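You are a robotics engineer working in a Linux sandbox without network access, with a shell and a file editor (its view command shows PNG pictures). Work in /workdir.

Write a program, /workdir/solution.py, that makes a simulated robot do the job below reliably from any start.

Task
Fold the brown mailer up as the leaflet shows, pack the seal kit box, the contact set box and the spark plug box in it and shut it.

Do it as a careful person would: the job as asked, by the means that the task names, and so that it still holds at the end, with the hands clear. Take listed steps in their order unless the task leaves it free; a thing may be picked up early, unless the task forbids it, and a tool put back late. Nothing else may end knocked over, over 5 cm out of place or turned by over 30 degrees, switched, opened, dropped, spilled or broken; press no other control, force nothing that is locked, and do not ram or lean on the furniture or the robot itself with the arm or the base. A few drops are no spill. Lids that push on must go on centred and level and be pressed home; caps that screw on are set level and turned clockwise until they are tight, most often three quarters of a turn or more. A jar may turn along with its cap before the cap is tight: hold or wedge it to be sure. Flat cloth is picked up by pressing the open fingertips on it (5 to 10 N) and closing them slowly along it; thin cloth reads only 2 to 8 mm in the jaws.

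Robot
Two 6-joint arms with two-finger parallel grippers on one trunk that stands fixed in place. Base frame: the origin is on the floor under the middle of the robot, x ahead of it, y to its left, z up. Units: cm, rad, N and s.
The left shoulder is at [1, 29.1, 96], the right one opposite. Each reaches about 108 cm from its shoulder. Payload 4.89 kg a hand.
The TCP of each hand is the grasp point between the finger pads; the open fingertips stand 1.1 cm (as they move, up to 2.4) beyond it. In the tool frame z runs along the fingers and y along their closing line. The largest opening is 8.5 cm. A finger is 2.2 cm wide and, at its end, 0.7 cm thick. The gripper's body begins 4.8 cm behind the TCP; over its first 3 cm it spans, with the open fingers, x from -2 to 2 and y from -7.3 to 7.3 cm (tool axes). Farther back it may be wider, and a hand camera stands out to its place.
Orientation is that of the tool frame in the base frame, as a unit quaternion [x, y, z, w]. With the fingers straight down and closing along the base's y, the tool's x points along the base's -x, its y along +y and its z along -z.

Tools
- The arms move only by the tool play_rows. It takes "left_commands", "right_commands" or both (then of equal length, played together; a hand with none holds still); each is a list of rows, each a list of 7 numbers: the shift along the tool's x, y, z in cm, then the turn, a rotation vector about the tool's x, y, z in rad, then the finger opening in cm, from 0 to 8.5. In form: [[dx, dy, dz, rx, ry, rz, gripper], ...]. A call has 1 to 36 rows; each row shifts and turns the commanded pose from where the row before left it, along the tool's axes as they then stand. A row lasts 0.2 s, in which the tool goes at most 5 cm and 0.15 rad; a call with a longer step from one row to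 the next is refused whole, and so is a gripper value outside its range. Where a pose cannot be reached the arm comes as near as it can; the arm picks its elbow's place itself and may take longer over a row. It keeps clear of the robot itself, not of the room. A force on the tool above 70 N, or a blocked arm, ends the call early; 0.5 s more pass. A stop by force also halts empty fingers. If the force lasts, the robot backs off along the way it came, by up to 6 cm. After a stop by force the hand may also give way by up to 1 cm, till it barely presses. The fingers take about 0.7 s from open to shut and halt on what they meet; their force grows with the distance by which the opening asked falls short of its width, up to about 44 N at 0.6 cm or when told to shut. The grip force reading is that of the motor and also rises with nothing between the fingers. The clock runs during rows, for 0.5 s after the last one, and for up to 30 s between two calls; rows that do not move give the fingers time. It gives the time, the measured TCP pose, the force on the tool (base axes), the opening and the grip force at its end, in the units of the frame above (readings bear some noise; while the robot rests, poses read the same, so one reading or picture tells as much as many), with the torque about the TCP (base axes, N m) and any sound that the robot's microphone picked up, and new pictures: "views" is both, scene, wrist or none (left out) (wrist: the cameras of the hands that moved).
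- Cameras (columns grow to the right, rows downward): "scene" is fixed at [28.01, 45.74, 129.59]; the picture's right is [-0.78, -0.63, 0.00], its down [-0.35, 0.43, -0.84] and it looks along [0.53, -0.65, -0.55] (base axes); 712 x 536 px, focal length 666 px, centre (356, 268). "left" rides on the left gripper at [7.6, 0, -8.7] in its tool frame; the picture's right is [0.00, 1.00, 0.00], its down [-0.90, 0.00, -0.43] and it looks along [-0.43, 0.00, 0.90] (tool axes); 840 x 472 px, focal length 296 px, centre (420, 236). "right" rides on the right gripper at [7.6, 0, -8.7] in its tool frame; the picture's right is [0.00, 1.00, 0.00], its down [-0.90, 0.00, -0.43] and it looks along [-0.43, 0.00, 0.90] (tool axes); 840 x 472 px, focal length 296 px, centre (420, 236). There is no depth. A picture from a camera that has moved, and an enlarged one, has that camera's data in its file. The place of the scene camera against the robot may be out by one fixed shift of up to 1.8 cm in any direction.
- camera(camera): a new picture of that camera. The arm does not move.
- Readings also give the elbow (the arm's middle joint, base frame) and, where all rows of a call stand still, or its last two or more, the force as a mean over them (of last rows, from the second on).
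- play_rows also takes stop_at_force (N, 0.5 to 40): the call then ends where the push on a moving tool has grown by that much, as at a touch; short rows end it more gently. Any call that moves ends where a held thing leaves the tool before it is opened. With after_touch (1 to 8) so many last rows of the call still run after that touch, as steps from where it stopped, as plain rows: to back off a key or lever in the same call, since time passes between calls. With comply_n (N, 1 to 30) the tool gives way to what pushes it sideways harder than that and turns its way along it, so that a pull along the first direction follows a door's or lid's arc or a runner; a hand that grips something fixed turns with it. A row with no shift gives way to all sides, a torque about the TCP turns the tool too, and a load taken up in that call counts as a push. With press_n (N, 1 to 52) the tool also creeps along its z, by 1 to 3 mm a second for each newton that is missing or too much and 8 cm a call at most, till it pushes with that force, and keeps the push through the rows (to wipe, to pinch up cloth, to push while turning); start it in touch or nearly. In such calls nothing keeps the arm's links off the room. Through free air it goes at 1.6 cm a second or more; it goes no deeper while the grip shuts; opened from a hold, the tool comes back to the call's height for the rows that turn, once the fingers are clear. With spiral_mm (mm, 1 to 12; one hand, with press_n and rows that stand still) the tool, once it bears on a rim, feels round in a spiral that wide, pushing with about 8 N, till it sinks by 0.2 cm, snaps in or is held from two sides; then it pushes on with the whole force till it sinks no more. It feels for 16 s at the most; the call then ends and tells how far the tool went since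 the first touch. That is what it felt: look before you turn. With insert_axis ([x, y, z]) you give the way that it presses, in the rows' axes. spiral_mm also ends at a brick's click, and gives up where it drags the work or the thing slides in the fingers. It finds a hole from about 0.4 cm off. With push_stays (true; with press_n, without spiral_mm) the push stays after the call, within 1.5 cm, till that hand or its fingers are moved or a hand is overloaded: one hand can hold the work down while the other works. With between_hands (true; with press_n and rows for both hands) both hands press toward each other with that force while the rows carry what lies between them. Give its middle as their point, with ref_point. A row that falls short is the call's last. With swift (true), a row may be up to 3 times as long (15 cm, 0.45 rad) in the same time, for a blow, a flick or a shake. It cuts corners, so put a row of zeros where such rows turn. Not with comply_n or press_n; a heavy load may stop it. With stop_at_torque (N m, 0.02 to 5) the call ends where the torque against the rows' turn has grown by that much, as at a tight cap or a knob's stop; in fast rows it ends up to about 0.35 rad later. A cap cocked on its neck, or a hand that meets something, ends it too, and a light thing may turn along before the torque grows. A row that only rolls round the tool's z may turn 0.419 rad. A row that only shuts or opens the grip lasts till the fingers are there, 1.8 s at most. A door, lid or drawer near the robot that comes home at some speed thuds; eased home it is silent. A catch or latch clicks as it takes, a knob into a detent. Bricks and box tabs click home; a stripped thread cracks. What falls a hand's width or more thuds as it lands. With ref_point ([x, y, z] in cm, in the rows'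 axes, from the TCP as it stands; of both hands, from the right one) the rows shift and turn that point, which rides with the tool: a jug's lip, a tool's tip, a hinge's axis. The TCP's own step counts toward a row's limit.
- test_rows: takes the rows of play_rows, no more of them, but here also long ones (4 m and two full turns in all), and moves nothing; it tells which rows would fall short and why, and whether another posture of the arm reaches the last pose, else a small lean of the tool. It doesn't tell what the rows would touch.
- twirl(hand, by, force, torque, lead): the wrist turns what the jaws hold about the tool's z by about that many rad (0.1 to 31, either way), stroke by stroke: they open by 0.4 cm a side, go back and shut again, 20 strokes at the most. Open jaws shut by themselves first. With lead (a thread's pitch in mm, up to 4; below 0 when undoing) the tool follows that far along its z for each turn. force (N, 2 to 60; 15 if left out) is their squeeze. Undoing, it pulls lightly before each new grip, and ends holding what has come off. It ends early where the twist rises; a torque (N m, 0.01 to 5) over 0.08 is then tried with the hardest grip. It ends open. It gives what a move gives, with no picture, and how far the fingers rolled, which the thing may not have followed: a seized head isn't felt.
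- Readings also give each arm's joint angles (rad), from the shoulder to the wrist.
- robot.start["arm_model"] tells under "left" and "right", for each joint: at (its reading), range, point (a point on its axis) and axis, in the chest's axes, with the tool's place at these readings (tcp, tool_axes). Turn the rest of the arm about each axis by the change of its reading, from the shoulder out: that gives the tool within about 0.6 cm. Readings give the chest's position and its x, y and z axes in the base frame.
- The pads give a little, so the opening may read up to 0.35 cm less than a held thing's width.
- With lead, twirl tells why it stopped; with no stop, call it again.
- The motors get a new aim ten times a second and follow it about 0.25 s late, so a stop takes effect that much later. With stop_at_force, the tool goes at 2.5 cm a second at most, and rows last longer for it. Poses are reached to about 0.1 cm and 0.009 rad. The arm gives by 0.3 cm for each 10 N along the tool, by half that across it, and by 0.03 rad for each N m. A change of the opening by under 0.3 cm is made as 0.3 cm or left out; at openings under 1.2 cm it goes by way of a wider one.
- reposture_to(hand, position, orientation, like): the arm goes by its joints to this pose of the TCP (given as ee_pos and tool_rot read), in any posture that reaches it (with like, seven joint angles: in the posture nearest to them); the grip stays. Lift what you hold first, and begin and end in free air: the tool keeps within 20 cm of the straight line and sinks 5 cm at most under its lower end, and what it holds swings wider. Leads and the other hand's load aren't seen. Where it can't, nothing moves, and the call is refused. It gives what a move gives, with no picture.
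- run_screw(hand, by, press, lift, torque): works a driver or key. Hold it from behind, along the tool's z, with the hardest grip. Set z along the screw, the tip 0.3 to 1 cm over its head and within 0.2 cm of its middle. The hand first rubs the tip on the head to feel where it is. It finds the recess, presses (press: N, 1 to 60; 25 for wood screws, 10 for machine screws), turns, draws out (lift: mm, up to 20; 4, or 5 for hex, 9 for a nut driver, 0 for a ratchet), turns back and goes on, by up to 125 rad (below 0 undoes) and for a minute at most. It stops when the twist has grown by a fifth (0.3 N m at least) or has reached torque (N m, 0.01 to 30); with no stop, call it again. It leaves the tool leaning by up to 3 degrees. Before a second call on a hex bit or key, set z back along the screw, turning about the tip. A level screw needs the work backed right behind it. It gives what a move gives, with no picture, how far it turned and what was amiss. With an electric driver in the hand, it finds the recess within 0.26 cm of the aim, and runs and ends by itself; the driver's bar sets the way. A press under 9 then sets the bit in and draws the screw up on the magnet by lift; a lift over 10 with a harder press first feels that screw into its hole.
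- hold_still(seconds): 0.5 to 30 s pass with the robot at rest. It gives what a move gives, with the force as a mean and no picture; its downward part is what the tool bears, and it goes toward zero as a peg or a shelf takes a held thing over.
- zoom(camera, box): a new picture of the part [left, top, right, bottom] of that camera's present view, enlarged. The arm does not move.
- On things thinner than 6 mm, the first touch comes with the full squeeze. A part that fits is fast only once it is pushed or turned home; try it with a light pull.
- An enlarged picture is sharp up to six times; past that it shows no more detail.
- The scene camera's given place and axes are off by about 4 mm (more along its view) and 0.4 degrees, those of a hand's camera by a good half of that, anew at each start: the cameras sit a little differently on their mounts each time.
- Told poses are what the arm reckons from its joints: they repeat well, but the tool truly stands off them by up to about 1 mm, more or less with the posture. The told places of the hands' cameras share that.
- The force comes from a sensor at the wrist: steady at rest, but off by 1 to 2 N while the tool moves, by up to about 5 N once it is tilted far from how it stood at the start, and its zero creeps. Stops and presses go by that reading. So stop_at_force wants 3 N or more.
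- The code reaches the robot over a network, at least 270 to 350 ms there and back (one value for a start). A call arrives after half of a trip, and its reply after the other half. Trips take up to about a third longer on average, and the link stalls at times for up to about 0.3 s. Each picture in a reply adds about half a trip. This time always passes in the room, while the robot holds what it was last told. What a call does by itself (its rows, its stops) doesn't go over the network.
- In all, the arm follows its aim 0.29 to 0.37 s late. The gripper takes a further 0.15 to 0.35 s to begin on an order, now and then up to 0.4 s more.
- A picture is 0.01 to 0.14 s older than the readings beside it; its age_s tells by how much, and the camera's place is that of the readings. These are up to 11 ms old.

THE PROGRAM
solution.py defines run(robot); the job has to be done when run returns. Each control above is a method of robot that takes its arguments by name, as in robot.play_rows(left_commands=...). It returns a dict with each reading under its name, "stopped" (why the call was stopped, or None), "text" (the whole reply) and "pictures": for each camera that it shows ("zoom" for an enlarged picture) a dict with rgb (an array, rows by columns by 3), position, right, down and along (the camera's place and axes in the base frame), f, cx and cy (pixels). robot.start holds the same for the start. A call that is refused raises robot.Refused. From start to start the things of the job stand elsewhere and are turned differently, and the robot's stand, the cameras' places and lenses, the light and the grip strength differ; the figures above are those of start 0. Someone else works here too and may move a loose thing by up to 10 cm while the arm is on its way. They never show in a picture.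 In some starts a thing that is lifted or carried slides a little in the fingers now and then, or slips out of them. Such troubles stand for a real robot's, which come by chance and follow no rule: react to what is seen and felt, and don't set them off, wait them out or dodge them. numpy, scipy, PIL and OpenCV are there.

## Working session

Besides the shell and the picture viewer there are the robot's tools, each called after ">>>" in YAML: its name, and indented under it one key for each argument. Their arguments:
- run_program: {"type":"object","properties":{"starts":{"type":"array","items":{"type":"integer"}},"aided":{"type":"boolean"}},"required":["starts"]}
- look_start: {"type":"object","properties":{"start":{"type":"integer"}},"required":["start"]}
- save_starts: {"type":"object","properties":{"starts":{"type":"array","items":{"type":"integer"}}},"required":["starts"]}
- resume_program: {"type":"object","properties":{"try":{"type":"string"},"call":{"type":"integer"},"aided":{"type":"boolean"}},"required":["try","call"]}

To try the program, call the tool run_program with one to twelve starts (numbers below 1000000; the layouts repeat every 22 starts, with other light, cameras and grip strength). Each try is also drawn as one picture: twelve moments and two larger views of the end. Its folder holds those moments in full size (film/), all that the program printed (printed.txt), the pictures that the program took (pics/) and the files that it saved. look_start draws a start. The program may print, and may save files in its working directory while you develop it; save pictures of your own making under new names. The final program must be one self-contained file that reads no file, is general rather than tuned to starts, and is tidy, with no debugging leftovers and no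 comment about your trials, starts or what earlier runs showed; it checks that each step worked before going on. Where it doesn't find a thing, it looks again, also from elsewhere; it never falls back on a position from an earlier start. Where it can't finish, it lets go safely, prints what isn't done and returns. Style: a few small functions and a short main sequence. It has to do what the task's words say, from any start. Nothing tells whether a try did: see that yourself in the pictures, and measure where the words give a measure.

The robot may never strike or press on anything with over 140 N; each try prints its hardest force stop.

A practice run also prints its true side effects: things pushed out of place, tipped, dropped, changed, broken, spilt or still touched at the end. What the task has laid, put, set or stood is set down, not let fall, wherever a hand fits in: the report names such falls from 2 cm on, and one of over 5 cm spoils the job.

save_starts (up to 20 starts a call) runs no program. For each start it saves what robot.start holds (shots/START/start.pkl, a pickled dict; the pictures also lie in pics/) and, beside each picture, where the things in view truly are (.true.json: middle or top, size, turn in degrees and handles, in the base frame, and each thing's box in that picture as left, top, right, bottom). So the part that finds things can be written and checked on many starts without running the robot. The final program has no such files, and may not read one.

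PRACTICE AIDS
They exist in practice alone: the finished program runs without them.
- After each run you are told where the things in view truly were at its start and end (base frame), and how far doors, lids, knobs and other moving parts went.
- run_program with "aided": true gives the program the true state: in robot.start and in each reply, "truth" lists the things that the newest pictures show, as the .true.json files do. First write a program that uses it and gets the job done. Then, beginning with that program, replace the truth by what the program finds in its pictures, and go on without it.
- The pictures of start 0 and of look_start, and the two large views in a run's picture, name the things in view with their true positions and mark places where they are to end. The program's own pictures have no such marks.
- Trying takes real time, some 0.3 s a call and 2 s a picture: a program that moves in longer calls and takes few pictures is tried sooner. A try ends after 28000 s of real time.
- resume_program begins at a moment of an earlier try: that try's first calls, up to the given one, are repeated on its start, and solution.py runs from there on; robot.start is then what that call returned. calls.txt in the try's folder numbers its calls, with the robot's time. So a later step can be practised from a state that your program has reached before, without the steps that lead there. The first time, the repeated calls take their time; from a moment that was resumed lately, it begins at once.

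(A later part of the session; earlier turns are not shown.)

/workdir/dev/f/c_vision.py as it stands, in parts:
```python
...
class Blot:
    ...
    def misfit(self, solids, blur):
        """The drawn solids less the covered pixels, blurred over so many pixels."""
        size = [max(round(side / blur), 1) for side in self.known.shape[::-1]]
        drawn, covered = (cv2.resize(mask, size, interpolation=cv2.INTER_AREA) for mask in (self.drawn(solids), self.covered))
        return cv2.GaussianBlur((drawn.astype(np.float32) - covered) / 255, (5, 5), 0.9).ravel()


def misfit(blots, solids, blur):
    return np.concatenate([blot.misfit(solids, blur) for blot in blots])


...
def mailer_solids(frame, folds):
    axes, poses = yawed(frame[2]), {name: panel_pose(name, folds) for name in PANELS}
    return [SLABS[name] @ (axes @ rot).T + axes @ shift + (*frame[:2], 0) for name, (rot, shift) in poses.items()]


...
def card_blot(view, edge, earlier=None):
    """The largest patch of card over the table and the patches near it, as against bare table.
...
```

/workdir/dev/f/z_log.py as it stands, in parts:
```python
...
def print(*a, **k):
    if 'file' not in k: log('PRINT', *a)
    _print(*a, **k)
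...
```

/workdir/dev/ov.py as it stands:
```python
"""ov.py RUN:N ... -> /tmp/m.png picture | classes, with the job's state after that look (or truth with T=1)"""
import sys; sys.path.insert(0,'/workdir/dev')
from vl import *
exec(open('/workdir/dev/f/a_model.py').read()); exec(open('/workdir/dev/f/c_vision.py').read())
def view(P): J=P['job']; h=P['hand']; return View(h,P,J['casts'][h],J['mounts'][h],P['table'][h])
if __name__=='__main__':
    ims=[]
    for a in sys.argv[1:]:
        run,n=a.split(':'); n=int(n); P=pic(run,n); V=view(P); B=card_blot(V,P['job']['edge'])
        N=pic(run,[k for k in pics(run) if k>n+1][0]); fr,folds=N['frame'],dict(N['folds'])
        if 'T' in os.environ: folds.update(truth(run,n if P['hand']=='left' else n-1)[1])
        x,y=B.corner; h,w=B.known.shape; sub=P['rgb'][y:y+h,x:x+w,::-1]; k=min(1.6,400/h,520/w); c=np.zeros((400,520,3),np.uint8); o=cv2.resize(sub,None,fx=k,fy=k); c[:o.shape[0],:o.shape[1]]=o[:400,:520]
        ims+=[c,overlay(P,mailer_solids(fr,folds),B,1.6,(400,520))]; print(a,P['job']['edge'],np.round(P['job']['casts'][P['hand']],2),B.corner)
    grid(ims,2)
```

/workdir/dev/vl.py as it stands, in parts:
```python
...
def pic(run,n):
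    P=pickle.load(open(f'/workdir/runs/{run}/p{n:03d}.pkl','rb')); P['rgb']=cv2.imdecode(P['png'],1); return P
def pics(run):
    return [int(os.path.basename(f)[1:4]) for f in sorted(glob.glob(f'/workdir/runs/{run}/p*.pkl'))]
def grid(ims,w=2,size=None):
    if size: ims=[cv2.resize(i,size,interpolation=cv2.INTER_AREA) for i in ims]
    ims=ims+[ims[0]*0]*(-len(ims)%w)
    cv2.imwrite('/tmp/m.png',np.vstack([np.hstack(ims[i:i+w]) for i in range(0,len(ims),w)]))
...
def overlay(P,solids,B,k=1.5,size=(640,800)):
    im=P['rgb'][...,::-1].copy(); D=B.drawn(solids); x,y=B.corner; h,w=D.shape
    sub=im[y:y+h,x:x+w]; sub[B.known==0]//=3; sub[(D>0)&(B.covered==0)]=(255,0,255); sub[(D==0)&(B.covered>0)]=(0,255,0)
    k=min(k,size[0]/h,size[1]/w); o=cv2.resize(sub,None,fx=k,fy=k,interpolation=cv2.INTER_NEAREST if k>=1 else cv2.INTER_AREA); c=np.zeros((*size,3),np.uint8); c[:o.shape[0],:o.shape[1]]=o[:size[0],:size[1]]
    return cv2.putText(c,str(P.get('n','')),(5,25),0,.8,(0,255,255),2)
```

```bash
cd /workdir/dev; cat > /tmp/l3.py <<'E'
import sys; sys.path.insert(0,'/workdir/dev')
from ov import *
ims=[]
for run in sys.argv[1:]:
    run=os.path.basename(run); ns=pics(run)[-2:]; Ps=[pic(run,n) for n in ns]
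    if 'lid_is' not in Ps[0]['where']: continue
    Bs=[card_blot(view(P),P['job']['edge']) for P in Ps]; fr,folds=Ps[0]['frame'],Ps[0]['folds']
    print(run,[(a,round(float(np.sum(misfit(Bs,mailer_solids(fr,{**folds,'lid':a}),3)**2)),1)) for a in (90,87,85,84,83,82,80)])
    if '319' in run or '329' in run: ims+=[overlay(P,mailer_solids(fr,folds),B,2,(420,700)) for P,B in zip(Ps,Bs)]
grid(ims,2)
E
python3 /tmp/l3.py /workdir/runs/04[56]_*
```

```text
045_start310 [(90, 7.4), (87, 7.3), (85, 7.4), (84, 12.0), (83, 24.8), (82, 45.1), (80, 93.2)]
045_start316 [(90, 6.3), (87, 6.3), (85, 6.4), (84, 10.5), (83, 20.6), (82, 39.4), (80, 82.5)]
045_start325 [(90, 10.9), (87, 10.9), (85, 11.0), (84, 16.9), (83, 29.5), (82, 49.2), (80, 100.8)]
045_start328 [(90, 15.8), (87, 15.8), (85, 16.0), (84, 20.0), (83, 32.1), (82, 49.2), (80, 98.4)]
046_start312 [(90, 8.1), (87, 8.0), (85, 7.8), (84, 11.9), (83, 23.0), (82, 42.6), (80, 95.5)]
046_start313 [(90, 5.7), (87, 5.9), (85, 6.8), (84, 13.6), (83, 27.6), (82, 47.6), (80, 99.0)]
046_start315 [(90, 9.3), (87, 9.2), (85, 9.2), (84, 11.3), (83, 21.2), (82, 39.1), (80, 84.2)]
046_start318 [(90, 11.9), (87, 12.0), (85, 12.0), (84, 15.5), (83, 25.7), (82, 43.4), (80, 90.3)]
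046_start319 [(90, 6.8), (87, 6.8), (85, 7.1), (84, 10.7), (83, 20.6), (82, 37.8), (80, 87.3)]
046_start322 [(90, 14.2), (87, 14.2), (85, 14.3), (84, 18.0), (83, 29.9), (82, 46.2), (80, 94.1)]
046_start326 [(90, 10.2), (87, 10.2), (85, 10.8), (84, 14.4), (83, 26.1), (82, 43.7), (80, 92.5)]
046_start329 [(90, 22.7), (87, 22.9), (85, 22.8), (84, 26.2), (83, 36.4), (82, 53.1), (80, 101.8)]
```

View /tmp/m.png

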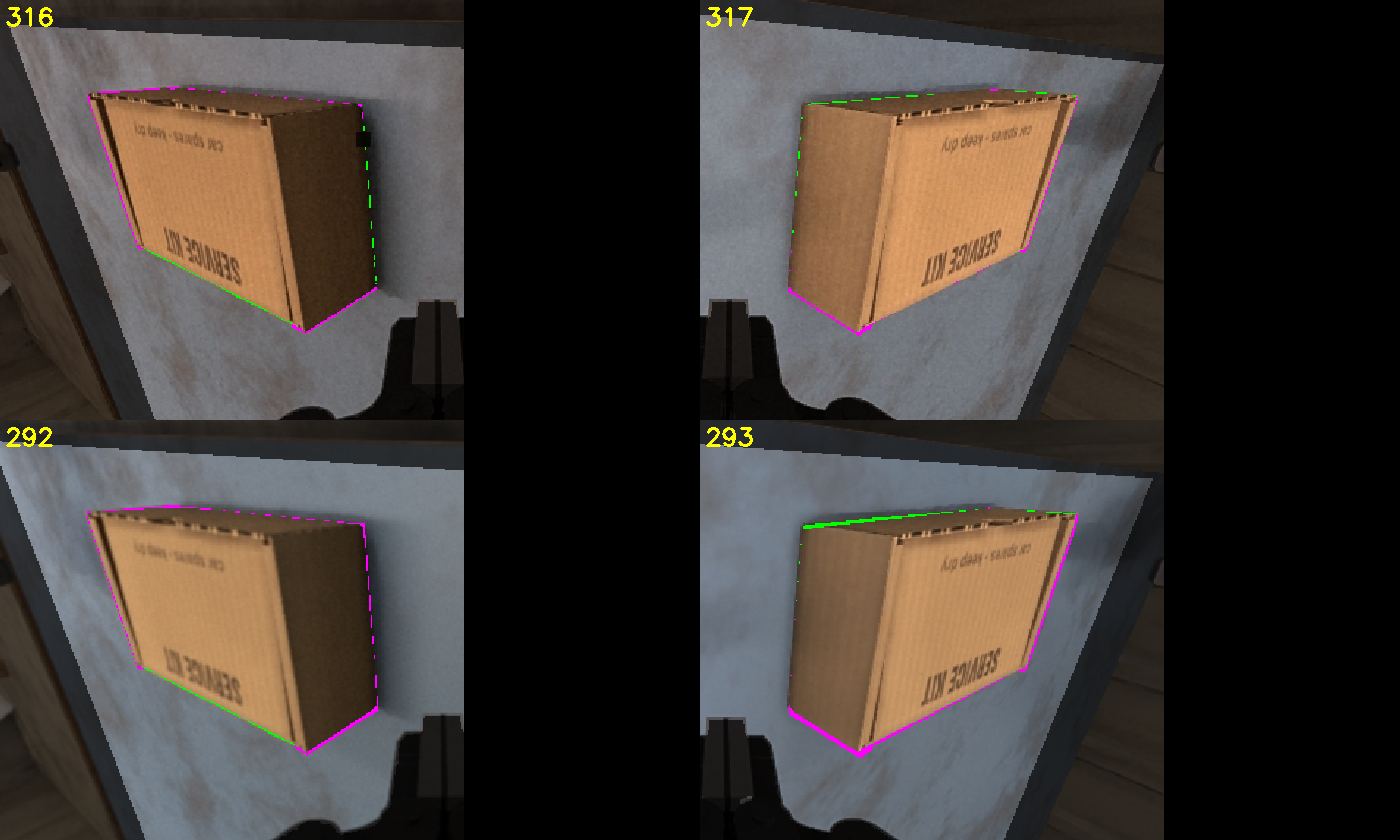

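```bash
cd /workdir/dev/f; wc -l *.py; cat f_lid.py
```

```text
  162 a_model.py
  122 b_arms.py
  275 c_vision.py
  197 d_fold.py
  304 e_pack.py
  114 f_lid.py
  184 g_main.py
   19 z_drop.py
   97 z_log.py
   16 z_res.py
   27 z_state.py
   28 z_truth.py
 1545 total
# ---------------------------------------------------------------- the lid

def edge_on(name, u, v, slant, grip, short=0, rows=1, **folds):
    """The jaws astride a panel, the fingers lying in its plane; slant is their angle to the panel's u."""
    point, axes = outside(name, u, v, **folds)
    along, shut = -axes @ vec(cos(slant), sin(slant), 0), -axes[:, 2]
    return Way(point - shut * BOARD / 2 - along * (short + 2.36), np.c_[np.cross(shut, along), shut, along], grip, rows)


def crease_flaps(job):
    """Fold the tuck while the other hand pinches the lid; then take one wing in each hand and fold them in turn."""
    arms, stand = job.arms, {"back": 89, "lid": job.folds["lid"]}

    def lid(grip, short=0, rows=1):
        return edge_on("lid", 19.4, 7, 62, grip, short, rows, **stand)

    def wing(angle, grip=0, short=0, rows=1):
        return edge_on("wing", 16.9, 10.4, 66, grip, short, rows, wing=angle, **stand)

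    def tuck(angle):
        return touch("tuck", 26.5, 0, tool(*blend(angle, [0, 110], [-2, -8]), 15), tuck=angle, **stand)

    job.approach([at((2, 14, 26), tool(0, 20)), at((13, 6, 25), tool(-4, 20))],
                 mirrored([at((4, 24, 20), tool(10, 40, -60), 7), lid(7, 9)]))
    arms.move(aide=mirrored([lid(7, 0, 4)]))
    arms.move(aide=mirrored([lid(0, 0, 2)]))
    job.expect(0.15 < arms.width("right") < 0.7, "the lid is not between the jaws")
    arms.move([at((13.5, 0, 23), tool(-4, 15)), tuck(-20)])
    arms.move([tuck(a) for a in range(0, 113, 14)], step=1.2)
    arms.move([tuck(90), tuck(60), at((6, 4, 25), tool(0, 20)), at((6, 20, 23), tool(10, 35, -50), 4),
               wing(0, 4, 8), wing(0, 4, 0, 4)], step=3)
    arms.move([wing(0, rows=2)])
    arms.move(aide=mirrored([lid(2, 0, 2)]))
    arms.move(aide=mirrored([lid(2, 3.5, 3), wing(0, 2, 1.5, 3), wing(0, 2, 0, 2)]))
    arms.move(aide=mirrored([wing(0, rows=2)]))
    job.expect(all(0.15 < arms.width(hand) < 0.7 for hand in HANDS), "a wing is not between the jaws")
    left = (15, 30, 45, 60, 75, 90, 106, 122, 122, 107, 92, 77, 62, 62, 62, 62, 62, 62)
    right = (10, 20, 30, 40, 45, 50, 52, 54, 54, 69, 84, 99, 114, 122, 122, 102, 82, 62)
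    arms.move([wing(a, rows=3) for a in left], mirrored([wing(a, rows=3) for a in right]))
    arms.both([wing(62, 2.5, rows=2)])
    arms.both([wing(62, 2.5, 7, 4), at((-1, 18, 18), tool(-20, 20, -60), 3)])


def lid_corner(angle, along, out=0, off=0, rows=1):
    """Open jaws over the crease of a wing: one finger holds the wing in, the other one lies on the lid."""
    axes = outside("lid", 0, 0, back=89, lid=angle)[1]
    point = outside("wing", 11.4 + along, 11.3, back=89, lid=angle, wing=100)[0] + vec(0, out, 0) - axes[:, 2] * off
    inward, shut = axes @ vec(0, -cos(25), sin(25)), -axes @ vec(0, sin(25), cos(25))
    fingers = inward * sin(66) - axes[:, 0] * cos(66)
    across = np.cross(shut, fingers)
    return at(point, np.c_[across, shut, fingers], 3, rows, (1.07 * np.sign(across @ inward), -1.5, 0))


JAWS = 3.6      # the opening at which one finger steers the tuck while the other one lies on the lid
STOPPER = tool(16, -34, 90)


def on_lid(angle, behind, lean, rows=1):
    point = outside("lid", 22.4 - behind, 0, back=89, lid=angle)[0]
    return at(point, tool(lean, 0, -90), JAWS, rows, (0, JAWS / 2, 0))


def backstop(gap, z=3.5, rows=1):
    return touch("back", 5.65 + z, 0, STOPPER, gap, rows, back=89)


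def tuck_in(job):
    """Bring the lid down with the wings held in, and steer the tuck in behind the front wall.

    The lid would spring open again, so one hand always keeps it down while the other one changes its place.
    """
    arms, start = job.arms, job.folds["lid"]

    def tuck(lid, angle, radius, lean=-25):
        point = outside("tuck", 22.4 + radius, 0, back=89, lid=lid, tuck=angle)[0]
        return at(point, tool(lean, 0, -90), JAWS, spot=(0, -JAWS / 2, 0))

    leave = [lid_corner(58, 6.6, 2, 0.3, 2), lid_corner(58, 7, 8, 2)]
    job.approach([lid_corner(start, 9, 9)], mirrored([lid_corner(start, 9, 9)]))
    arms.both([lid_corner(start, 8.3, 3.5)])
    arms.both([lid_corner(start, 8.3)], step=0.5)
    arms.both([lid_corner(a, *blend(a, [-16, 25, 58], [8.3, 6.9, 6.6])) for a in np.linspace(start, 58, 8)[1:]]
              + [lid_corner(58, 6.6, 0.5, rows=2)], step=1, swing=0.1)
    arms.move(leave + [at((-2, 16, 20), tool(0, 20, -90), JAWS), at((-4, 0, 19), tool(-10, 0, -90), JAWS),
                       tuck(42, 56, 2.5, -16)])
    arms.move([tuck(50, 56, 2.6, -20), tuck(57, 60, 2.7)], step=0.7)
    arms.move(aide=mirrored(leave) + [at((12, -12, 10), STOPPER), backstop(2.5, 5), backstop(0.1, rows=3)])
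    arms.move([tuck(57, a, 2.7) for a in (78, 90, 104, 117)]
              + [tuck(63, 117, 2.7, -27), tuck(68, 115, 2.4, -27), tuck(73, 110, 2)], step=0.55)


def shut_lid(job):
    """Tuck the lid in, unless it is only ajar, and press it home against the other hand."""
    arms = job.arms
    if job.folds["lid"] < 66 or job.folds["tuck"] < 80:
        tuck_in(job)
    else:
        job.approach([at((-6, 16, 18), tool(0, 0, -60)), on_lid(55, 2.2, -10)], [at((12, -18, 12), STOPPER)])
        arms.move(aide=[backstop(2.5, 5), backstop(0.1, rows=3)])
    arms.move([on_lid(76, 2.2, -10), on_lid(80, 2, 0), on_lid(86, 1.8, 3), on_lid(94.5, 1.8, 3, 3)], step=0.5, swing=0.1)
    arms.move([at((-5.5, 0, 10), tool(0, 0, -90), JAWS, 4), at((-6, 20, 16), tool())],
              [backstop(2.5, 5, 3), at((10, -18, 14), tool(0, -10, 45))])


def lid_is_down(job):
    """Look across the lid from both sides, from so low that it stands out over the walls if it is ajar."""
    if job.folds["lid"] > 60:
        job.arms.both([at((-1, 21, 9), tool(0, 35))])
        blots = job.blots([job.view(hand) for hand in HANDS])
        job.arms.both([VIEW])
        job.folds = fit_mailer(blots, job.arms.frame, {**job.folds, "lid": 78}, ["lid"], (8, 5, 3, 2, 2, 2))[1]
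    return job.folds["lid"] > 84
```

```bash
cd /workdir/dev/f; cat c_vision.py; cat /tmp/l3.py
```

```text
# ---------------------------------------------------------------- seeing
# Things are found by their outlines: a model is drawn into each picture and moved till it covers the thing's colour.

Box = namedtuple("Box", "pose size")
Kind = namedtuple("Kind", "size colour put final")      # put: where it is set down in the mailer; final: pushed to
BOXES = {"seal kit box": Kind((6.0, 4.5, 1.8), "green", -2.4, -5.15),
         "contact set box": Kind((5.8, 4.0, 1.8), "blue", 2.6, 5.4),
         "spark plug box": Kind((8.8, 2.4, 2.2), "yellow", 0.25, 0.25)}
GOOD_FIT, FAIR_FIT = 0.006, 0.04       # shares of an outline's area that are drawn amiss


def morph(mask, operation, size):
    return cv2.morphologyEx(mask.astype(np.uint8), operation, np.ones((size, size), np.uint8)) > 0


def tints(rgb):
    """How warm and how green each pixel is, whatever its brightness, and that brightness."""
    smooth = cv2.GaussianBlur(rgb.astype(np.float32), (0, 0), 0.8) + 4
    red, green, blue = np.log(smooth).transpose(2, 0, 1)
    return red - blue, green - (red + blue) / 2, smooth.max(axis=2)


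def table_tints(rgb):
    """The tints of the blue-grey table top, which give this camera's colour cast."""
    warm, green, bright = tints(rgb)
    top = (warm < np.percentile(warm[bright > 55], 15) + 0.15) & (bright > 55)
    return np.median(warm[top]), np.median(green[top])


class View:
    """A picture from a hand's camera, with its pixels sorted by colour."""

    def __init__(self, hand, picture, cast, mount, table):
        self.hand, self.focus, self.centre = hand, picture["f"], vec(picture["cx"], picture["cy"]) - 0.5
        self.told = vec(*picture["position"]) - (0, 0, table), np.array([picture[k] for k in ("right", "down", "along")], float)
        self.remount(mount)
        warm, green, bright = tints(picture["rgb"])
        warm, green, self.bright = warm - cast[0], green - cast[1], bright
        colours = {"green": (green > 0.13) & (warm < 0.5), "blue": (warm < -0.22) & (np.abs(green) < 0.13),
                   "yellow": (green > 0.17 * np.maximum(warm, 0.75)) & (warm > 0.55)}
        self.colours = {name: morph(mask & (bright > 25), cv2.MORPH_OPEN, 2) for name, mask in colours.items()}
        plain = ~morph(np.any(list(self.colours.values()), axis=0), cv2.MORPH_DILATE, 9)
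        full_yellow = morph((green > 0.27) & (warm > 0.95) & (bright > 70), cv2.MORPH_OPEN, 3)
        self.colours["yellow"] &= morph(full_yellow, cv2.MORPH_DILATE, 41)      # green in the card's shade is a dull yellow
        self.top = morph(plain & (warm < 0.2) & (bright > 30), cv2.MORPH_OPEN, 3)
        card = morph(plain & (warm > 0.58) & (bright > 25), cv2.MORPH_OPEN, 3)
        self.known = morph(self.top | card, cv2.MORPH_CLOSE, 7) & plain
        self.card, self.clutter = self.known & (warm > 0.42), None

    def remount(self, error):
        """Allow for an error of the camera's mount: a shift and a turn, in the camera's own axes."""
        place, axes = self.told
        self.place, self.axes = place + error[:3] @ axes, turn(error[3:], 1) @ axes

    def project(self, points):
        """The pixels of those points (x, y, height over the table) that are in front of the camera."""
        seen = (points - self.place) @ self.axes.T
        seen = seen[seen[:, 2] > 1]
        return seen[:, :2] / seen[:, 2:] * self.focus + self.centre

    def ground(self, pixels, height=0.0):
        """Where the rays of these pixels come down to this height."""
        rays = (pixels - self.centre) / self.focus @ self.axes[:2] + self.axes[2]
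        return self.place[:2] + rays[..., :2] * ((self.place[2] - height) / np.maximum(-rays[..., 2:], 1e-3))

    def sample(self, mask, places):
        """The mask's values at these places on the table; false outside the picture."""
        seen = (np.c_[places, np.zeros(len(places))] - self.place) @ self.axes.T
        pixels = np.round(seen[:, :2] / np.maximum(seen[:, 2:], 1e-3) * self.focus + self.centre).astype(int)
        inside = np.all((pixels >= 0) & (pixels < mask.shape[::-1]), axis=1)
        column, line = (pixels * inside[:, None]).T
        return inside & mask[line, column]


class Blot:
    """The pixels of a view that a thing covers, and those of which it is known whether it does."""

    def __init__(self, view, covered, known, margin):
        left, top, width, height = cv2.boundingRect(covered.astype(np.uint8))
        self.view, self.corner = view, np.maximum(vec(left, top) - margin, 0).astype(int)
        window = np.s_[self.corner[1]:top + height + margin, self.corner[0]:left + width + margin]
        self.covered, self.known = (mask[window].astype(np.uint8) * 255 for mask in (covered, known))

    def drawn(self, solids):
        canvas = np.zeros_like(self.known)
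        for solid in solids:
            pixels = self.view.project(solid) - self.corner
            if len(pixels) > 2:
                cv2.fillConvexPoly(canvas, cv2.convexHull(np.round(pixels * 16).astype(np.int32)), 255, shift=4)
        return canvas & self.known

    def misfit(self, solids, blur):
        """The drawn solids less the covered pixels, blurred over so many pixels."""
        size = [max(round(side / blur), 1) for side in self.known.shape[::-1]]
        drawn, covered = (cv2.resize(mask, size, interpolation=cv2.INTER_AREA) for mask in (self.drawn(solids), self.covered))
        return cv2.GaussianBlur((drawn.astype(np.float32) - covered) / 255, (5, 5), 0.9).ravel()


def misfit(blots, solids, blur):
    return np.concatenate([blot.misfit(solids, blur) for blot in blots])


def mismatch(blots, solids, blur=3):
    """The share of the covered pixels that is drawn amiss."""
    return float(np.sum(misfit(blots, solids, blur) ** 2) * blur ** 2 / max(sum(np.count_nonzero(b.covered) for b in blots), 1))


def refine(errors, start, steps, spreads, blurs):
    """Gauss-Newton on errors(x, blur). Steps shift the outline by about a pixel; x is within about spreads of start."""
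    x, pull = np.array(start, float), 0.3 / np.square(spreads)
    for blur in blurs:
        nudges = np.asarray(steps) * blur * 0.6
        slopes = np.array([errors(x + nudge, blur) - errors(x - nudge, blur) for nudge in np.diag(nudges)]) / (2 * nudges[:, None])
        change = np.linalg.solve(slopes @ slopes.T + np.diag(pull), slopes @ errors(x, blur) + pull * (x - start))
        x -= np.clip(change, -4 * nudges, 4 * nudges)
    return x


def slab(outline):
    """Points along the edges of both faces of a flat panel."""
    edges = zip(outline, outline[1:] + outline[:1])
    rim = np.concatenate([np.linspace(a, b, int(np.hypot(*(vec(*a) - b)) / 2) + 1, endpoint=False) for a, b in edges])
    return np.concatenate([np.c_[rim, np.full(len(rim), face)] for face in (-0.4 * BOARD, 0.4 * BOARD)])


SLABS = {name: slab(panel[3]) for name, panel in PANELS.items()}


def mailer_solids(frame, folds):
    axes, poses = yawed(frame[2]), {name: panel_pose(name, folds) for name in PANELS}
    return [SLABS[name] @ (axes @ rot).T + axes @ shift + (*frame[:2], 0) for name, (rot, shift) in poses.items()]


def box_solids(box):
    corners = np.array([(a, b, c) for a in (-0.5, 0.5) for b in (-0.5, 0.5) for c in (0, 1)]) * box.size
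    return [np.c_[to_room(box.pose, corners[:, :2]), corners[:, 2]]]


def card_blot(view, edge, earlier=None):
    """The largest patch of card over the table and the patches near it, as against bare table.

    What an earlier view showed as clutter, such as the brown drawings on the leaflet, is left out.
    """
    places = view.ground(np.dstack(np.meshgrid(*(np.arange(side) for side in view.card.shape[::-1]))))
    over_table = (places[..., 0] > edge + 0.7) & (places[..., 0] < edge + 70) & (np.abs(places[..., 1]) < 50)
    card = view.card & over_table
    if earlier:
        card[card] = ~earlier.sample(earlier.clutter, places[card])
    count, labels, stats, middles = cv2.connectedComponentsWithStats(card.astype(np.uint8))
    keep = np.zeros(count, bool)
    if count > 1:
        middles = view.ground(middles[1:])
        keep[1:] = np.linalg.norm(middles - middles[np.argmax(stats[1:, cv2.CC_STAT_AREA])], axis=1) < 24
    return Blot(view, keep[labels], keep[labels] | view.known & ~view.card & over_table, 60)


def mark_clutter(view, frame, folds):
    """Note what this view shows in the colour of card, besides the mailer."""
    everywhere = np.ones_like(view.card)
    mailer = Blot(view, everywhere, everywhere, 0).drawn(mailer_solids(frame, folds))
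    view.clutter = morph(view.card & ~morph(mailer, cv2.MORPH_DILATE, 11), cv2.MORPH_DILATE, 21) & (mailer == 0)
    return view


def bent(folds):
    return [name for name, angle in folds.items() if abs(angle) > 3]


def fit_mailer(blots, frame, folds, loose=(), blurs=(8, 5, 3, 2, 2)):
    """The mailer's frame and fold angles, starting from these; the angles named in loose are fitted too."""
    def state(x):
        return x[:3], {**folds, **dict(zip(loose, x[3:]))}

    return state(refine(lambda x, blur: misfit(blots, mailer_solids(*state(x)), blur), [*frame, *(folds[name] for name in loose)],
                        [0.12, 0.12, 0.4] + [1.2] * len(loose), [10, 10, 30] + [4] * len(loose), blurs))


def search_mailer(blots, folds):
    """The mailer's frame when nothing is known of it: each heading is tried, about the middle of the card."""
    def middle(masks):
        places = np.concatenate([blot.view.ground(np.argwhere(mask)[::7, ::-1] + blot.corner) for blot, mask in zip(blots, masks)])
        return places.mean(axis=0) if len(places) else vec(0, 0)

    seen, frames = middle([blot.covered for blot in blots]), []
    for yaw in range(-180, 180, 30):
        frame = vec(*seen, yaw)
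        for _ in range(3):
            frame[:2] += np.clip(seen - middle([blot.drawn(mailer_solids(frame, folds)) for blot in blots]), -6, 6)
        frames.append(fit_mailer(blots, frame, folds, blurs=(24, 16, 12, 8, 5))[0])
    return min(frames, key=lambda frame: mismatch(blots, mailer_solids(frame, folds)))


def read_folds(blots, frame, folds, names):
    """Swing each of these panels to where it fits best. One that is hidden keeps the angle that it has."""
    folds = dict(folds)
    for name in names:
        angles = np.r_[folds[name], np.arange(-40, 101, 10)]
        errors = [np.sum(misfit(blots, mailer_solids(frame, {**folds, name: angle}), 3) ** 2) for angle in angles]
        folds[name] = float(angles[np.argmin(errors + 4 * (angles != folds[name]) + 0.02 * np.abs(angles - folds[name]))])
    return folds


def track_mailer(blots, frame, folds, expected):
    """The mailer's frame and folds after a step that should have left the expected angles, and the mismatch."""
    stages = [{**folds, **{name: folds[name] + part * (angle - folds[name]) for name, angle in expected.items()}}
              for part in ((1, 0.5, 0) if expected else (1,))]
    best = (frame, folds, 1.0)
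    for search in (False, True):
        for stage in stages:
            place, state = fit_mailer(blots, search_mailer(blots, stage) if search else frame, stage, blurs=(12, 8, 5))
            loose = sorted({*bent(state), *expected})
            for blurs in ((12, 8, 5), (6, 4, 3), (3, 2, 2)):
                place, state = fit_mailer(blots, place, read_folds(blots, place, state, expected), loose, blurs)
            amiss = mismatch(blots, mailer_solids(place, state))
            if amiss < 0.8 * best[2]:
                best = (vec(*place[:2], wrap(place[2])), state, amiss)
            if best[2] < GOOD_FIT:
                return best
    return best


def fit_mounts(blots, frame, folds):
    """The errors of the cameras' mounts, from views of the mailer from several sides."""
    def errors(x, blur):
        mounts = dict(zip(HANDS, x[3:].reshape(2, 6)))
        for blot in blots:
            blot.view.remount(mounts[blot.view.hand])
        return misfit(blots, mailer_solids(x[:3], folds), blur)

    best = refine(errors, [*frame] + [0] * 12, [0.12, 0.12, 0.4] + [0.12, 0.12, 0.25, 0.2, 0.2, 0.3] * 2,
                  [10, 10, 30] + [0.2] * 12, (5, 3, 2, 2, 2))
    errors(best, 2)
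    return best[:3], dict(zip(HANDS, best[3:].reshape(2, 6)))


def box_blots(view, colour, edge):
    """The patches of this colour that lie over the table and are of a box's size. Glare counts as unknown."""
    patches = morph(view.colours[colour], cv2.MORPH_CLOSE, 13).astype(np.uint8)
    count, labels, stats, middles = cv2.connectedComponentsWithStats(patches)
    for label in 1 + np.argsort(-stats[1:, cv2.CC_STAT_AREA])[:4]:
        hull = cv2.convexHull(np.argwhere(labels == label)[:, ::-1].astype(np.int32))
        x, y = view.ground(middles[label], 1.5)
        if (stats[label, cv2.CC_STAT_AREA] > 80 and edge < x < edge + 65 and abs(y) < 55
                and 4 < cv2.contourArea(view.ground(hull[:, 0], 1.5).astype(np.float32)) < 90):
            covered = cv2.fillConvexPoly(np.zeros_like(patches), hull, 1) > 0
            around = view.bright[view.known & morph(covered, cv2.MORPH_DILATE, 61)]
            shade = view.bright / (np.median(around) if len(around) else 100)
            yield vec(x, y), Blot(view, covered, covered | (view.known | (shade > 0.65)) & (shade < 1.3), 90)


def find_box(views, kind, edge):
    """The box, lying flat or on its side, from the view that shows it best; None if no view shows enough of it."""
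    length, width, height = kind.size
    sizes = [kind.size] + [(length, height, width)] * (width - height > 1)
    best = (0.2, None)
    for view in views:
        for (middle, blot), size, yaw in product(box_blots(view, kind.colour, edge), sizes, (0, 45, 90, 135)):
            box = Box(refine(lambda x, blur: blot.misfit(box_solids(Box(x, size)), blur), [*middle, yaw],
                             [0.1, 0.1, 2], [5, 5, 90], (12, 8, 6, 4, 3, 2, 2)), size)
            area = cv2.contourArea(cv2.convexHull(view.project(box_solids(box)[0]).astype(np.float32)))
            shown = min(np.count_nonzero(blot.covered) / area, 0.9) * (1 if size == kind.size else 0.7)
            best = max(best, (shown - 3 * mismatch([blot], box_solids(box), 2), box), key=lambda entry: entry[0])
    return best[1]


def table_edge(views):
    """Where the table top begins; its edge lies square to the robot. Views that miss the edge put it too far off."""
    xs, ys = np.arange(30, 80, 0.2), np.arange(-45, 45, 0.5)
    places, edges = np.dstack(np.meshgrid(xs, ys, indexing="ij")).reshape(-1, 2), []
    for view in views:
        share = view.sample(view.top, places).reshape(len(xs), -1).mean(axis=1)
        edges.append(xs[np.argmax(np.r_[np.lib.stride_tricks.sliding_window_view(share, 25).min(axis=1) > 0.2, True])])
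    return float(sorted(edges)[1])


import sys; sys.path.insert(0,'/workdir/dev')
from ov import *
ims=[]
for run in sys.argv[1:]:
    run=os.path.basename(run); ns=pics(run)[-2:]; Ps=[pic(run,n) for n in ns]
    if 'lid_is' not in Ps[0]['where']: continue
    Bs=[card_blot(view(P),P['job']['edge']) for P in Ps]; fr,folds=Ps[0]['frame'],Ps[0]['folds']
    print(run,[(a,round(float(np.sum(misfit(Bs,mailer_solids(fr,{**folds,'lid':a}),3)**2)),1)) for a in (90,87,85,84,83,82,80)])
    if '319' in run or '329' in run: ims+=[overlay(P,mailer_solids(fr,folds),B,2,(420,700)) for P,B in zip(Ps,Bs)]
grid(ims,2)
```

```bash
cd /workdir/dev/f; cat g_main.py b_arms.py
```

```text
# ---------------------------------------------------------------- the job

VIEW = at((-3, 22, 25), tool(), rows=4)
TOP = np.dstack(np.meshgrid(np.arange(40, 110), np.arange(-60, 60), indexing="ij")).reshape(-1, 2)


class Job:
    """The arms, and what is known of the things on the table."""

    def __init__(self, robot):
        self.robot, self.arms = robot, Arms(robot)
        self.casts = {hand: table_tints(robot.start["pictures"][hand]["rgb"]) for hand in HANDS}
        self.mounts = {hand: np.zeros(6) for hand in HANDS}
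        self.backdrops, self.edge, self.clear = {}, None, set()
        self.folds = {name: 0.0 for name in PANELS}
        self.boxes, self.packed = {}, set()
        self.felt, self.tabs, self.step = False, {1: 0, -1: 0}, "find the blank"

    @staticmethod
    def expect(condition, trouble):
        if not condition:
            raise Trouble(trouble)

    def view(self, hand, picture=None):
        """What a hand's camera shows. Places where it shows bare table are noted."""
        picture = picture or self.robot.camera(camera=hand)["pictures"][hand]
        view = View(hand, picture, self.casts[hand], self.mounts[hand], self.arms.table[hand])
        self.clear.update(map(tuple, TOP[view.sample(view.top, TOP)].tolist()))
        return view

    def bare(self, points):
        return all(tuple(point) in self.clear for point in np.round(points).astype(int).tolist())

    def blots(self, views):
        return [card_blot(view, self.edge, self.backdrops.get(view.hand)) for view in views]

    def park(self, frame):
        self.arms.both([VIEW], frame=frame, step=4.8)
        self.arms.catch_up()

    def see(self, views, expected=None):
        """Take the mailer's place and folds from these views; expected are the angles that the last step should leave."""
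        blots, expected = self.blots(views), expected or {}
        frame, folds, amiss = track_mailer(blots, self.arms.frame, self.folds, expected)
        if amiss > FAIR_FIT:
            everything = {name: expected.get(name, angle) for name, angle in self.folds.items() if name != "base"}
            frame, folds, amiss = track_mailer(blots, frame, self.folds, everything)
        if amiss <= FAIR_FIT:
            self.arms.frame, self.folds = frame, folds
        return amiss <= FAIR_FIT

    def note_boxes(self, views):
        """Note boxes that are new or have moved; a view from afar tells less than the close one that came before."""
        for name, kind in BOXES.items():
            box = find_box(views, kind, self.edge)
            if box is None or name in self.packed and in_tray(self, box):
                continue
            self.packed.discard(name)
            if name not in self.boxes or np.linalg.norm((box.pose - self.boxes[name].pose)[:2]) > 2:
                self.boxes[name] = box

    def look(self, expected=None):
        """Find the mailer and the boxes from above; look again from elsewhere if it has moved or can't be made out."""
        for shift in (0, 0, -5, 5):
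            over = vec(np.clip(self.arms.frame[0] + shift, 56, 80), np.clip(self.arms.frame[1], -18, 18), 0)
            self.park(over)
            views = [self.view(hand) for hand in HANDS]
            if self.see(views, expected):
                self.note_boxes(views)
                if shift or np.linalg.norm((self.arms.frame - over)[:2]) < 5:
                    return views
        raise Trouble("the mailer can't be made out")

    def survey(self):
        views = [self.view(hand, self.robot.start["pictures"][hand]) for hand in HANDS]
        self.park(vec(59, 0, 0))
        views += [self.view(hand) for hand in HANDS]
        self.edge = table_edge(views)
        self.arms.frame = search_mailer(self.blots(views), self.folds)
        self.note_boxes(views)
        self.look()

    def calibrate(self):
        """Look at the flat blank with the hands turned three ways, to learn how the cameras sit on their mounts."""
        views, halfway = self.look(), at((4, 25, 25), tool(0, 0, -75))
        for way in (halfway, at((12, 21, 25), tool(0, 0, -150))):
            self.arms.both([way], step=4.8)
            views += [self.view(hand) for hand in HANDS]
        self.arms.both([halfway, VIEW], step=4.8)
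        blots = self.blots(views)
        frame, mounts = fit_mounts(blots, self.arms.frame, self.folds)
        self.expect(mismatch(blots, mailer_solids(frame, self.folds)) < FAIR_FIT, "the views of the blank disagree")
        self.arms.frame, self.mounts = frame, mounts
        self.backdrops = {view.hand: mark_clutter(view, frame, self.folds) for view in views[:2]}

    def find(self, name):
        """A box as it was last seen; one that is missing is looked for from several places."""
        for x, y in ((62, 36), (76, 34), (76, 14), (58, 14)):
            if name not in self.boxes:
                self.arms.both([at((x, y, 26), tool(), 8.5, 4)], frame=ROOM, step=4.8)
                self.note_boxes([self.view(hand) for hand in HANDS])
        self.expect(name in self.boxes, f"the {name} is nowhere to be seen")
        return self.boxes[name]

    def in_place(self):
        """Whether the mailer, seen from where the hands are now, still lies where it did."""
        blots, known = self.blots([self.view(hand) for hand in HANDS]), self.arms.frame
        frame, folds = fit_mailer(blots, known, self.folds, bent(self.folds), (16, 10, 6, 4))
        return np.all(np.abs(frame - known) < (0.8, 0.8, 3)) and mismatch(blots, mailer_solids(frame, folds)) < 0.15

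    def approach(self, lead, aide, side=1):
        """Bring the hands up to the mailer, and make sure that it wasn't moved meanwhile."""
        known = self.arms.frame
        self.arms.move(lead, aide, side)
        if not self.in_place():
            self.arms.let_go()
            self.look()
            self.expect(np.all(np.abs(self.arms.frame - known) < (0.5, 0.5, 2)), "the mailer has been moved")
            self.arms.move(lead, aide, side)


def attempt(job, what, action, done, tries=4, folds=None):
    """Do a step until it is seen to be done; folds are the angles that it should leave."""
    for _ in range(tries):
        job.step = what
        if done():
            return
        try:
            action()
        except Trouble as trouble:
            print(f"{what}: {trouble}")
            job.arms.let_go()
        job.look(folds)
    job.step = what
    job.expect(done(), f"it is not seen to be done after {tries} tries")


def fold(job, what, action, slack, **folds):
    attempt(job, what, action, lambda: all(job.folds[name] > angle - slack for name, angle in folds.items()), folds=folds)


def lay_out(job):
    """Clear the work place and slide the blank there."""
    attempt(job, "feel the table", lambda: feel_table(job), lambda: job.felt)
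    goal = work_place(job)
    for name in BOXES:
        attempt(job, f"move the {name} out of the way", lambda: put_aside(job, name, goal),
                lambda: not in_the_way(outline(job.find(name)), job.arms.frame, goal) and not too_far(job.find(name)), 5)
    attempt(job, "lay the blank out", lambda: slide_blank(job, goal),
            lambda: np.all(np.abs(wrap(job.arms.frame - goal)) < (1, 1.5, 2.5)), 7)
    attempt(job, "set the cameras up", job.calibrate, lambda: job.backdrops)


def fold_up(job):
    fold(job, "crease the walls", lambda: (lay_out(job), start_walls(job)), 18, front=43, back=38)
    fold(job, "fold the back wall", lambda: fold_back_wall(job), 25, back=82, lid=-16, back_ear=-34, back_ear_r=-34)
    fold(job, "fold the front wall", lambda: fold_front_wall(job), 25, front=86, front_ear=-35, front_ear_r=-35)
    for hand, side in HANDS.items():
        fold(job, f"fold the {hand} ears in", lambda: fold_ears(job, side), 60,
             **{sided(name, side): 90 for name in ("front_ear", "back_ear")})
    for hand, side in HANDS.items():
        roll = {sided(name, side): 90 for name in ("outer", "top", "inner")}
        attempt(job, f"roll the {hand} wall in till its tabs click", lambda: roll_side(job, side),
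                lambda: job.tabs[side] >= 2 and job.folds[sided("outer", side)] > 80, folds=roll)


def fill_and_shut(job):
    attempt(job, "pack the boxes", lambda: pack_next(job), lambda: len(job.packed) == len(BOXES), 14)
    fold(job, "fold the wings and the tuck", lambda: crease_flaps(job), 25, wing=62, wing_r=62, tuck=56)
    attempt(job, "shut the lid", lambda: shut_lid(job), lambda: lid_is_down(job),
            folds={"lid": 90, "wing": 89, "wing_r": 89, "tuck": 90})


def run(robot):
    job = Job(robot)
    try:
        job.survey()
        lay_out(job)
        fold_up(job)
        fill_and_shut(job)
        print("The mailer is folded, packed and shut.")
    except (Trouble, robot.Refused) as trouble:
        print(f"Not done: '{job.step}' and the steps after it ({trouble}).")
        job.arms.let_go()
# ---------------------------------------------------------------- the arms

ROOM = vec(0, 0, 0)


def between(start, ways, step, swing):
    """One waypoint for each row, on the way from start through these waypoints."""
    stations = [start]
    for way in ways:
        place, rot = stations[-1][:2]
        shift, twist = way.tcp - place, Rotation.from_matrix(rot.T @ way.rot).as_rotvec()
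        count = int(max(way.rows, np.ceil(max(np.linalg.norm(shift) / step, np.linalg.norm(twist) / swing) - 1e-6)))
        stations += [Way(place + shift * part, rot @ Rotation.from_rotvec(twist * part).as_matrix(), way.grip, 1)
                     for part in np.arange(1, count + 1) / count]
    return stations[1:]


def row(start, end):
    twist = Rotation.from_matrix(start.rot.T @ end.rot).as_rotvec()
    return [float(x) for x in (*(start.rot.T @ (end.tcp - start.tcp)), *twist, end.grip)]


class Arms:
    """Plays waypoints on both arms. A frame is (x, y, yaw) on the table; the default one is the mailer's."""

    def __init__(self, robot):
        self.robot, self.reply = robot, robot.start
        self.frame = vec(0, 0, 0)
        self.table = {hand: TABLE for hand in HANDS}
        self.aim = {hand: Way(*self.reading(hand), float(np.clip(self.width(hand), 0, 8.5)), 1) for hand in HANDS}
        self.clicks, self.carrier = 0, None

    def reading(self, hand):
        return vec(*self.reply[hand + "_ee_pos"]), Rotation.from_quat(self.reply[hand + "_tool_rot"]).as_matrix()

    def width(self, hand):
        return self.reply[hand + "_gripper_width"]

    def holds(self, hand):
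        return self.width(hand) > max(1.5, self.aim[hand].grip + 0.05) and self.reply[hand + "_gripper_force"] > 1.5

    def here(self, hand):
        """The hand's aim, as a waypoint in the frame ROOM."""
        return raised(self.aim[hand], -self.table[hand])

    def catch_up(self):
        """Where a free hand rests away from its aim, as after a stop, take its reading as the aim."""
        for hand, aim in self.aim.items():
            place, rot = self.reading(hand)
            moved = np.linalg.norm(place - aim.tcp) > 0.13
            turned = Rotation.from_matrix(aim.rot.T @ rot).magnitude() > 0.015
            self.aim[hand] = aim._replace(tcp=place if moved else aim.tcp, rot=rot if turned else aim.rot)

    def send(self, paths, senses):
        call = dict(senses)
        for hand, path in paths.items():
            call[hand + "_commands"] = [row(start, end) for start, end in zip([self.aim[hand]] + path, path)]
        self.reply = self.robot.play_rows(views="none", **call)
        self.aim.update({hand: path[-1] for hand, path in paths.items()})
        self.clicks += sum(line.count("click") for line in self.reply["text"].splitlines() if "heard" in line)
        return self.reply["stopped"]

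    def follow(self, ways, step, swing, senses):
        """Play {hand: waypoints in the robot's base frame}. With stop_at_force, tell whether the hand met something."""
        paths = {hand: between(self.aim[hand], path, step, swing) for hand, path in ways.items()}
        count = max(len(path) for path in paths.values())
        paths = {hand: path + path[-1:] * (count - len(path)) for hand, path in paths.items()}
        for first in range(0, count, 36):
            stopped = self.send({hand: path[first:first + 36] for hand, path in paths.items()}, senses)
            if not stopped:
                continue
            rest = {hand: [aim] for hand, aim in self.aim.items()}
            self.catch_up()
            if "stop_at_force" in senses and "force" in stopped:
                return True
            if self.carrier or "left the tool" not in stopped:
                raise Trouble(stopped)
            # Card that bore on the open jaws has come free. That is no mishap, but it has halted both hands.
            done = first + int((re.findall(r"row (\d+)", stopped) or [1])[0])
            rest.update({hand: path[min(done, count - 1):] for hand, path in paths.items()})
            return self.follow(rest, step * 1.01, swing * 1.01, senses)
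        if "press_n" in senses:     # the hand has found its own height
            self.catch_up()
        for hand in paths:
            if np.linalg.norm(self.reading(hand)[0] - self.aim[hand].tcp) > 2.5:
                self.aim[hand] = Way(*self.reading(hand), self.aim[hand].grip, 1)
                raise Trouble(f"the {hand} hand fell short of its aim")
        return False

    def play(self, ways, frame=None, step=4.0, swing=0.14, **senses):
        """Play {hand: waypoints in the frame}, at most step cm and swing rad a row; senses go on to play_rows."""
        x, y, yaw = self.frame if frame is None else frame
        axes = yawed(yaw)
        return self.follow({hand: [way._replace(tcp=vec(x, y, self.table[hand]) + axes @ way.tcp, rot=axes @ way.rot)
                                   for way in path] for hand, path in ways.items() if path}, step, swing, senses)

    def move(self, lead=(), aide=(), side=1, **options):
        """Waypoints for the left hand (lead) and the right one (aide); on side -1, their mirror image."""
        ways = {"left": lead, "right": aide} if side > 0 else {"left": mirrored(aide), "right": mirrored(lead)}
        return self.play(ways, **options)

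    def both(self, ways, **options):
        return self.move(ways, mirrored(ways), **options)

    def let_go(self):
        """Set down what is carried, ease any grip and draw both hands back along their fingers and up."""
        carrier, self.carrier = self.carrier, None
        with suppress(Trouble):
            if carrier and self.holds(carrier):
                here = self.here(carrier)
                self.play({carrier: [raised(here, 2.5 - here.tcp[2])]}, ROOM, step=0.4, stop_at_force=4)
        ways = {hand: self.here(hand)._replace(grip=min(self.width(hand) + 1.5, 8.5) * (self.width(hand) > 0.2), rows=2)
                for hand in HANDS}
        with suppress(Trouble):
            self.play({hand: [way] for hand, way in ways.items()}, ROOM)
        for hand, way in ways.items():
            back = way.tcp - way.rot[:, 2] * np.clip(22 - way.tcp[2], 0, 9)
            ways[hand] = [way._replace(tcp=back, rows=4), way._replace(tcp=vec(*back[:2], max(back[2], 26)))]
        with suppress(Trouble):
            self.play(ways, ROOM)
```

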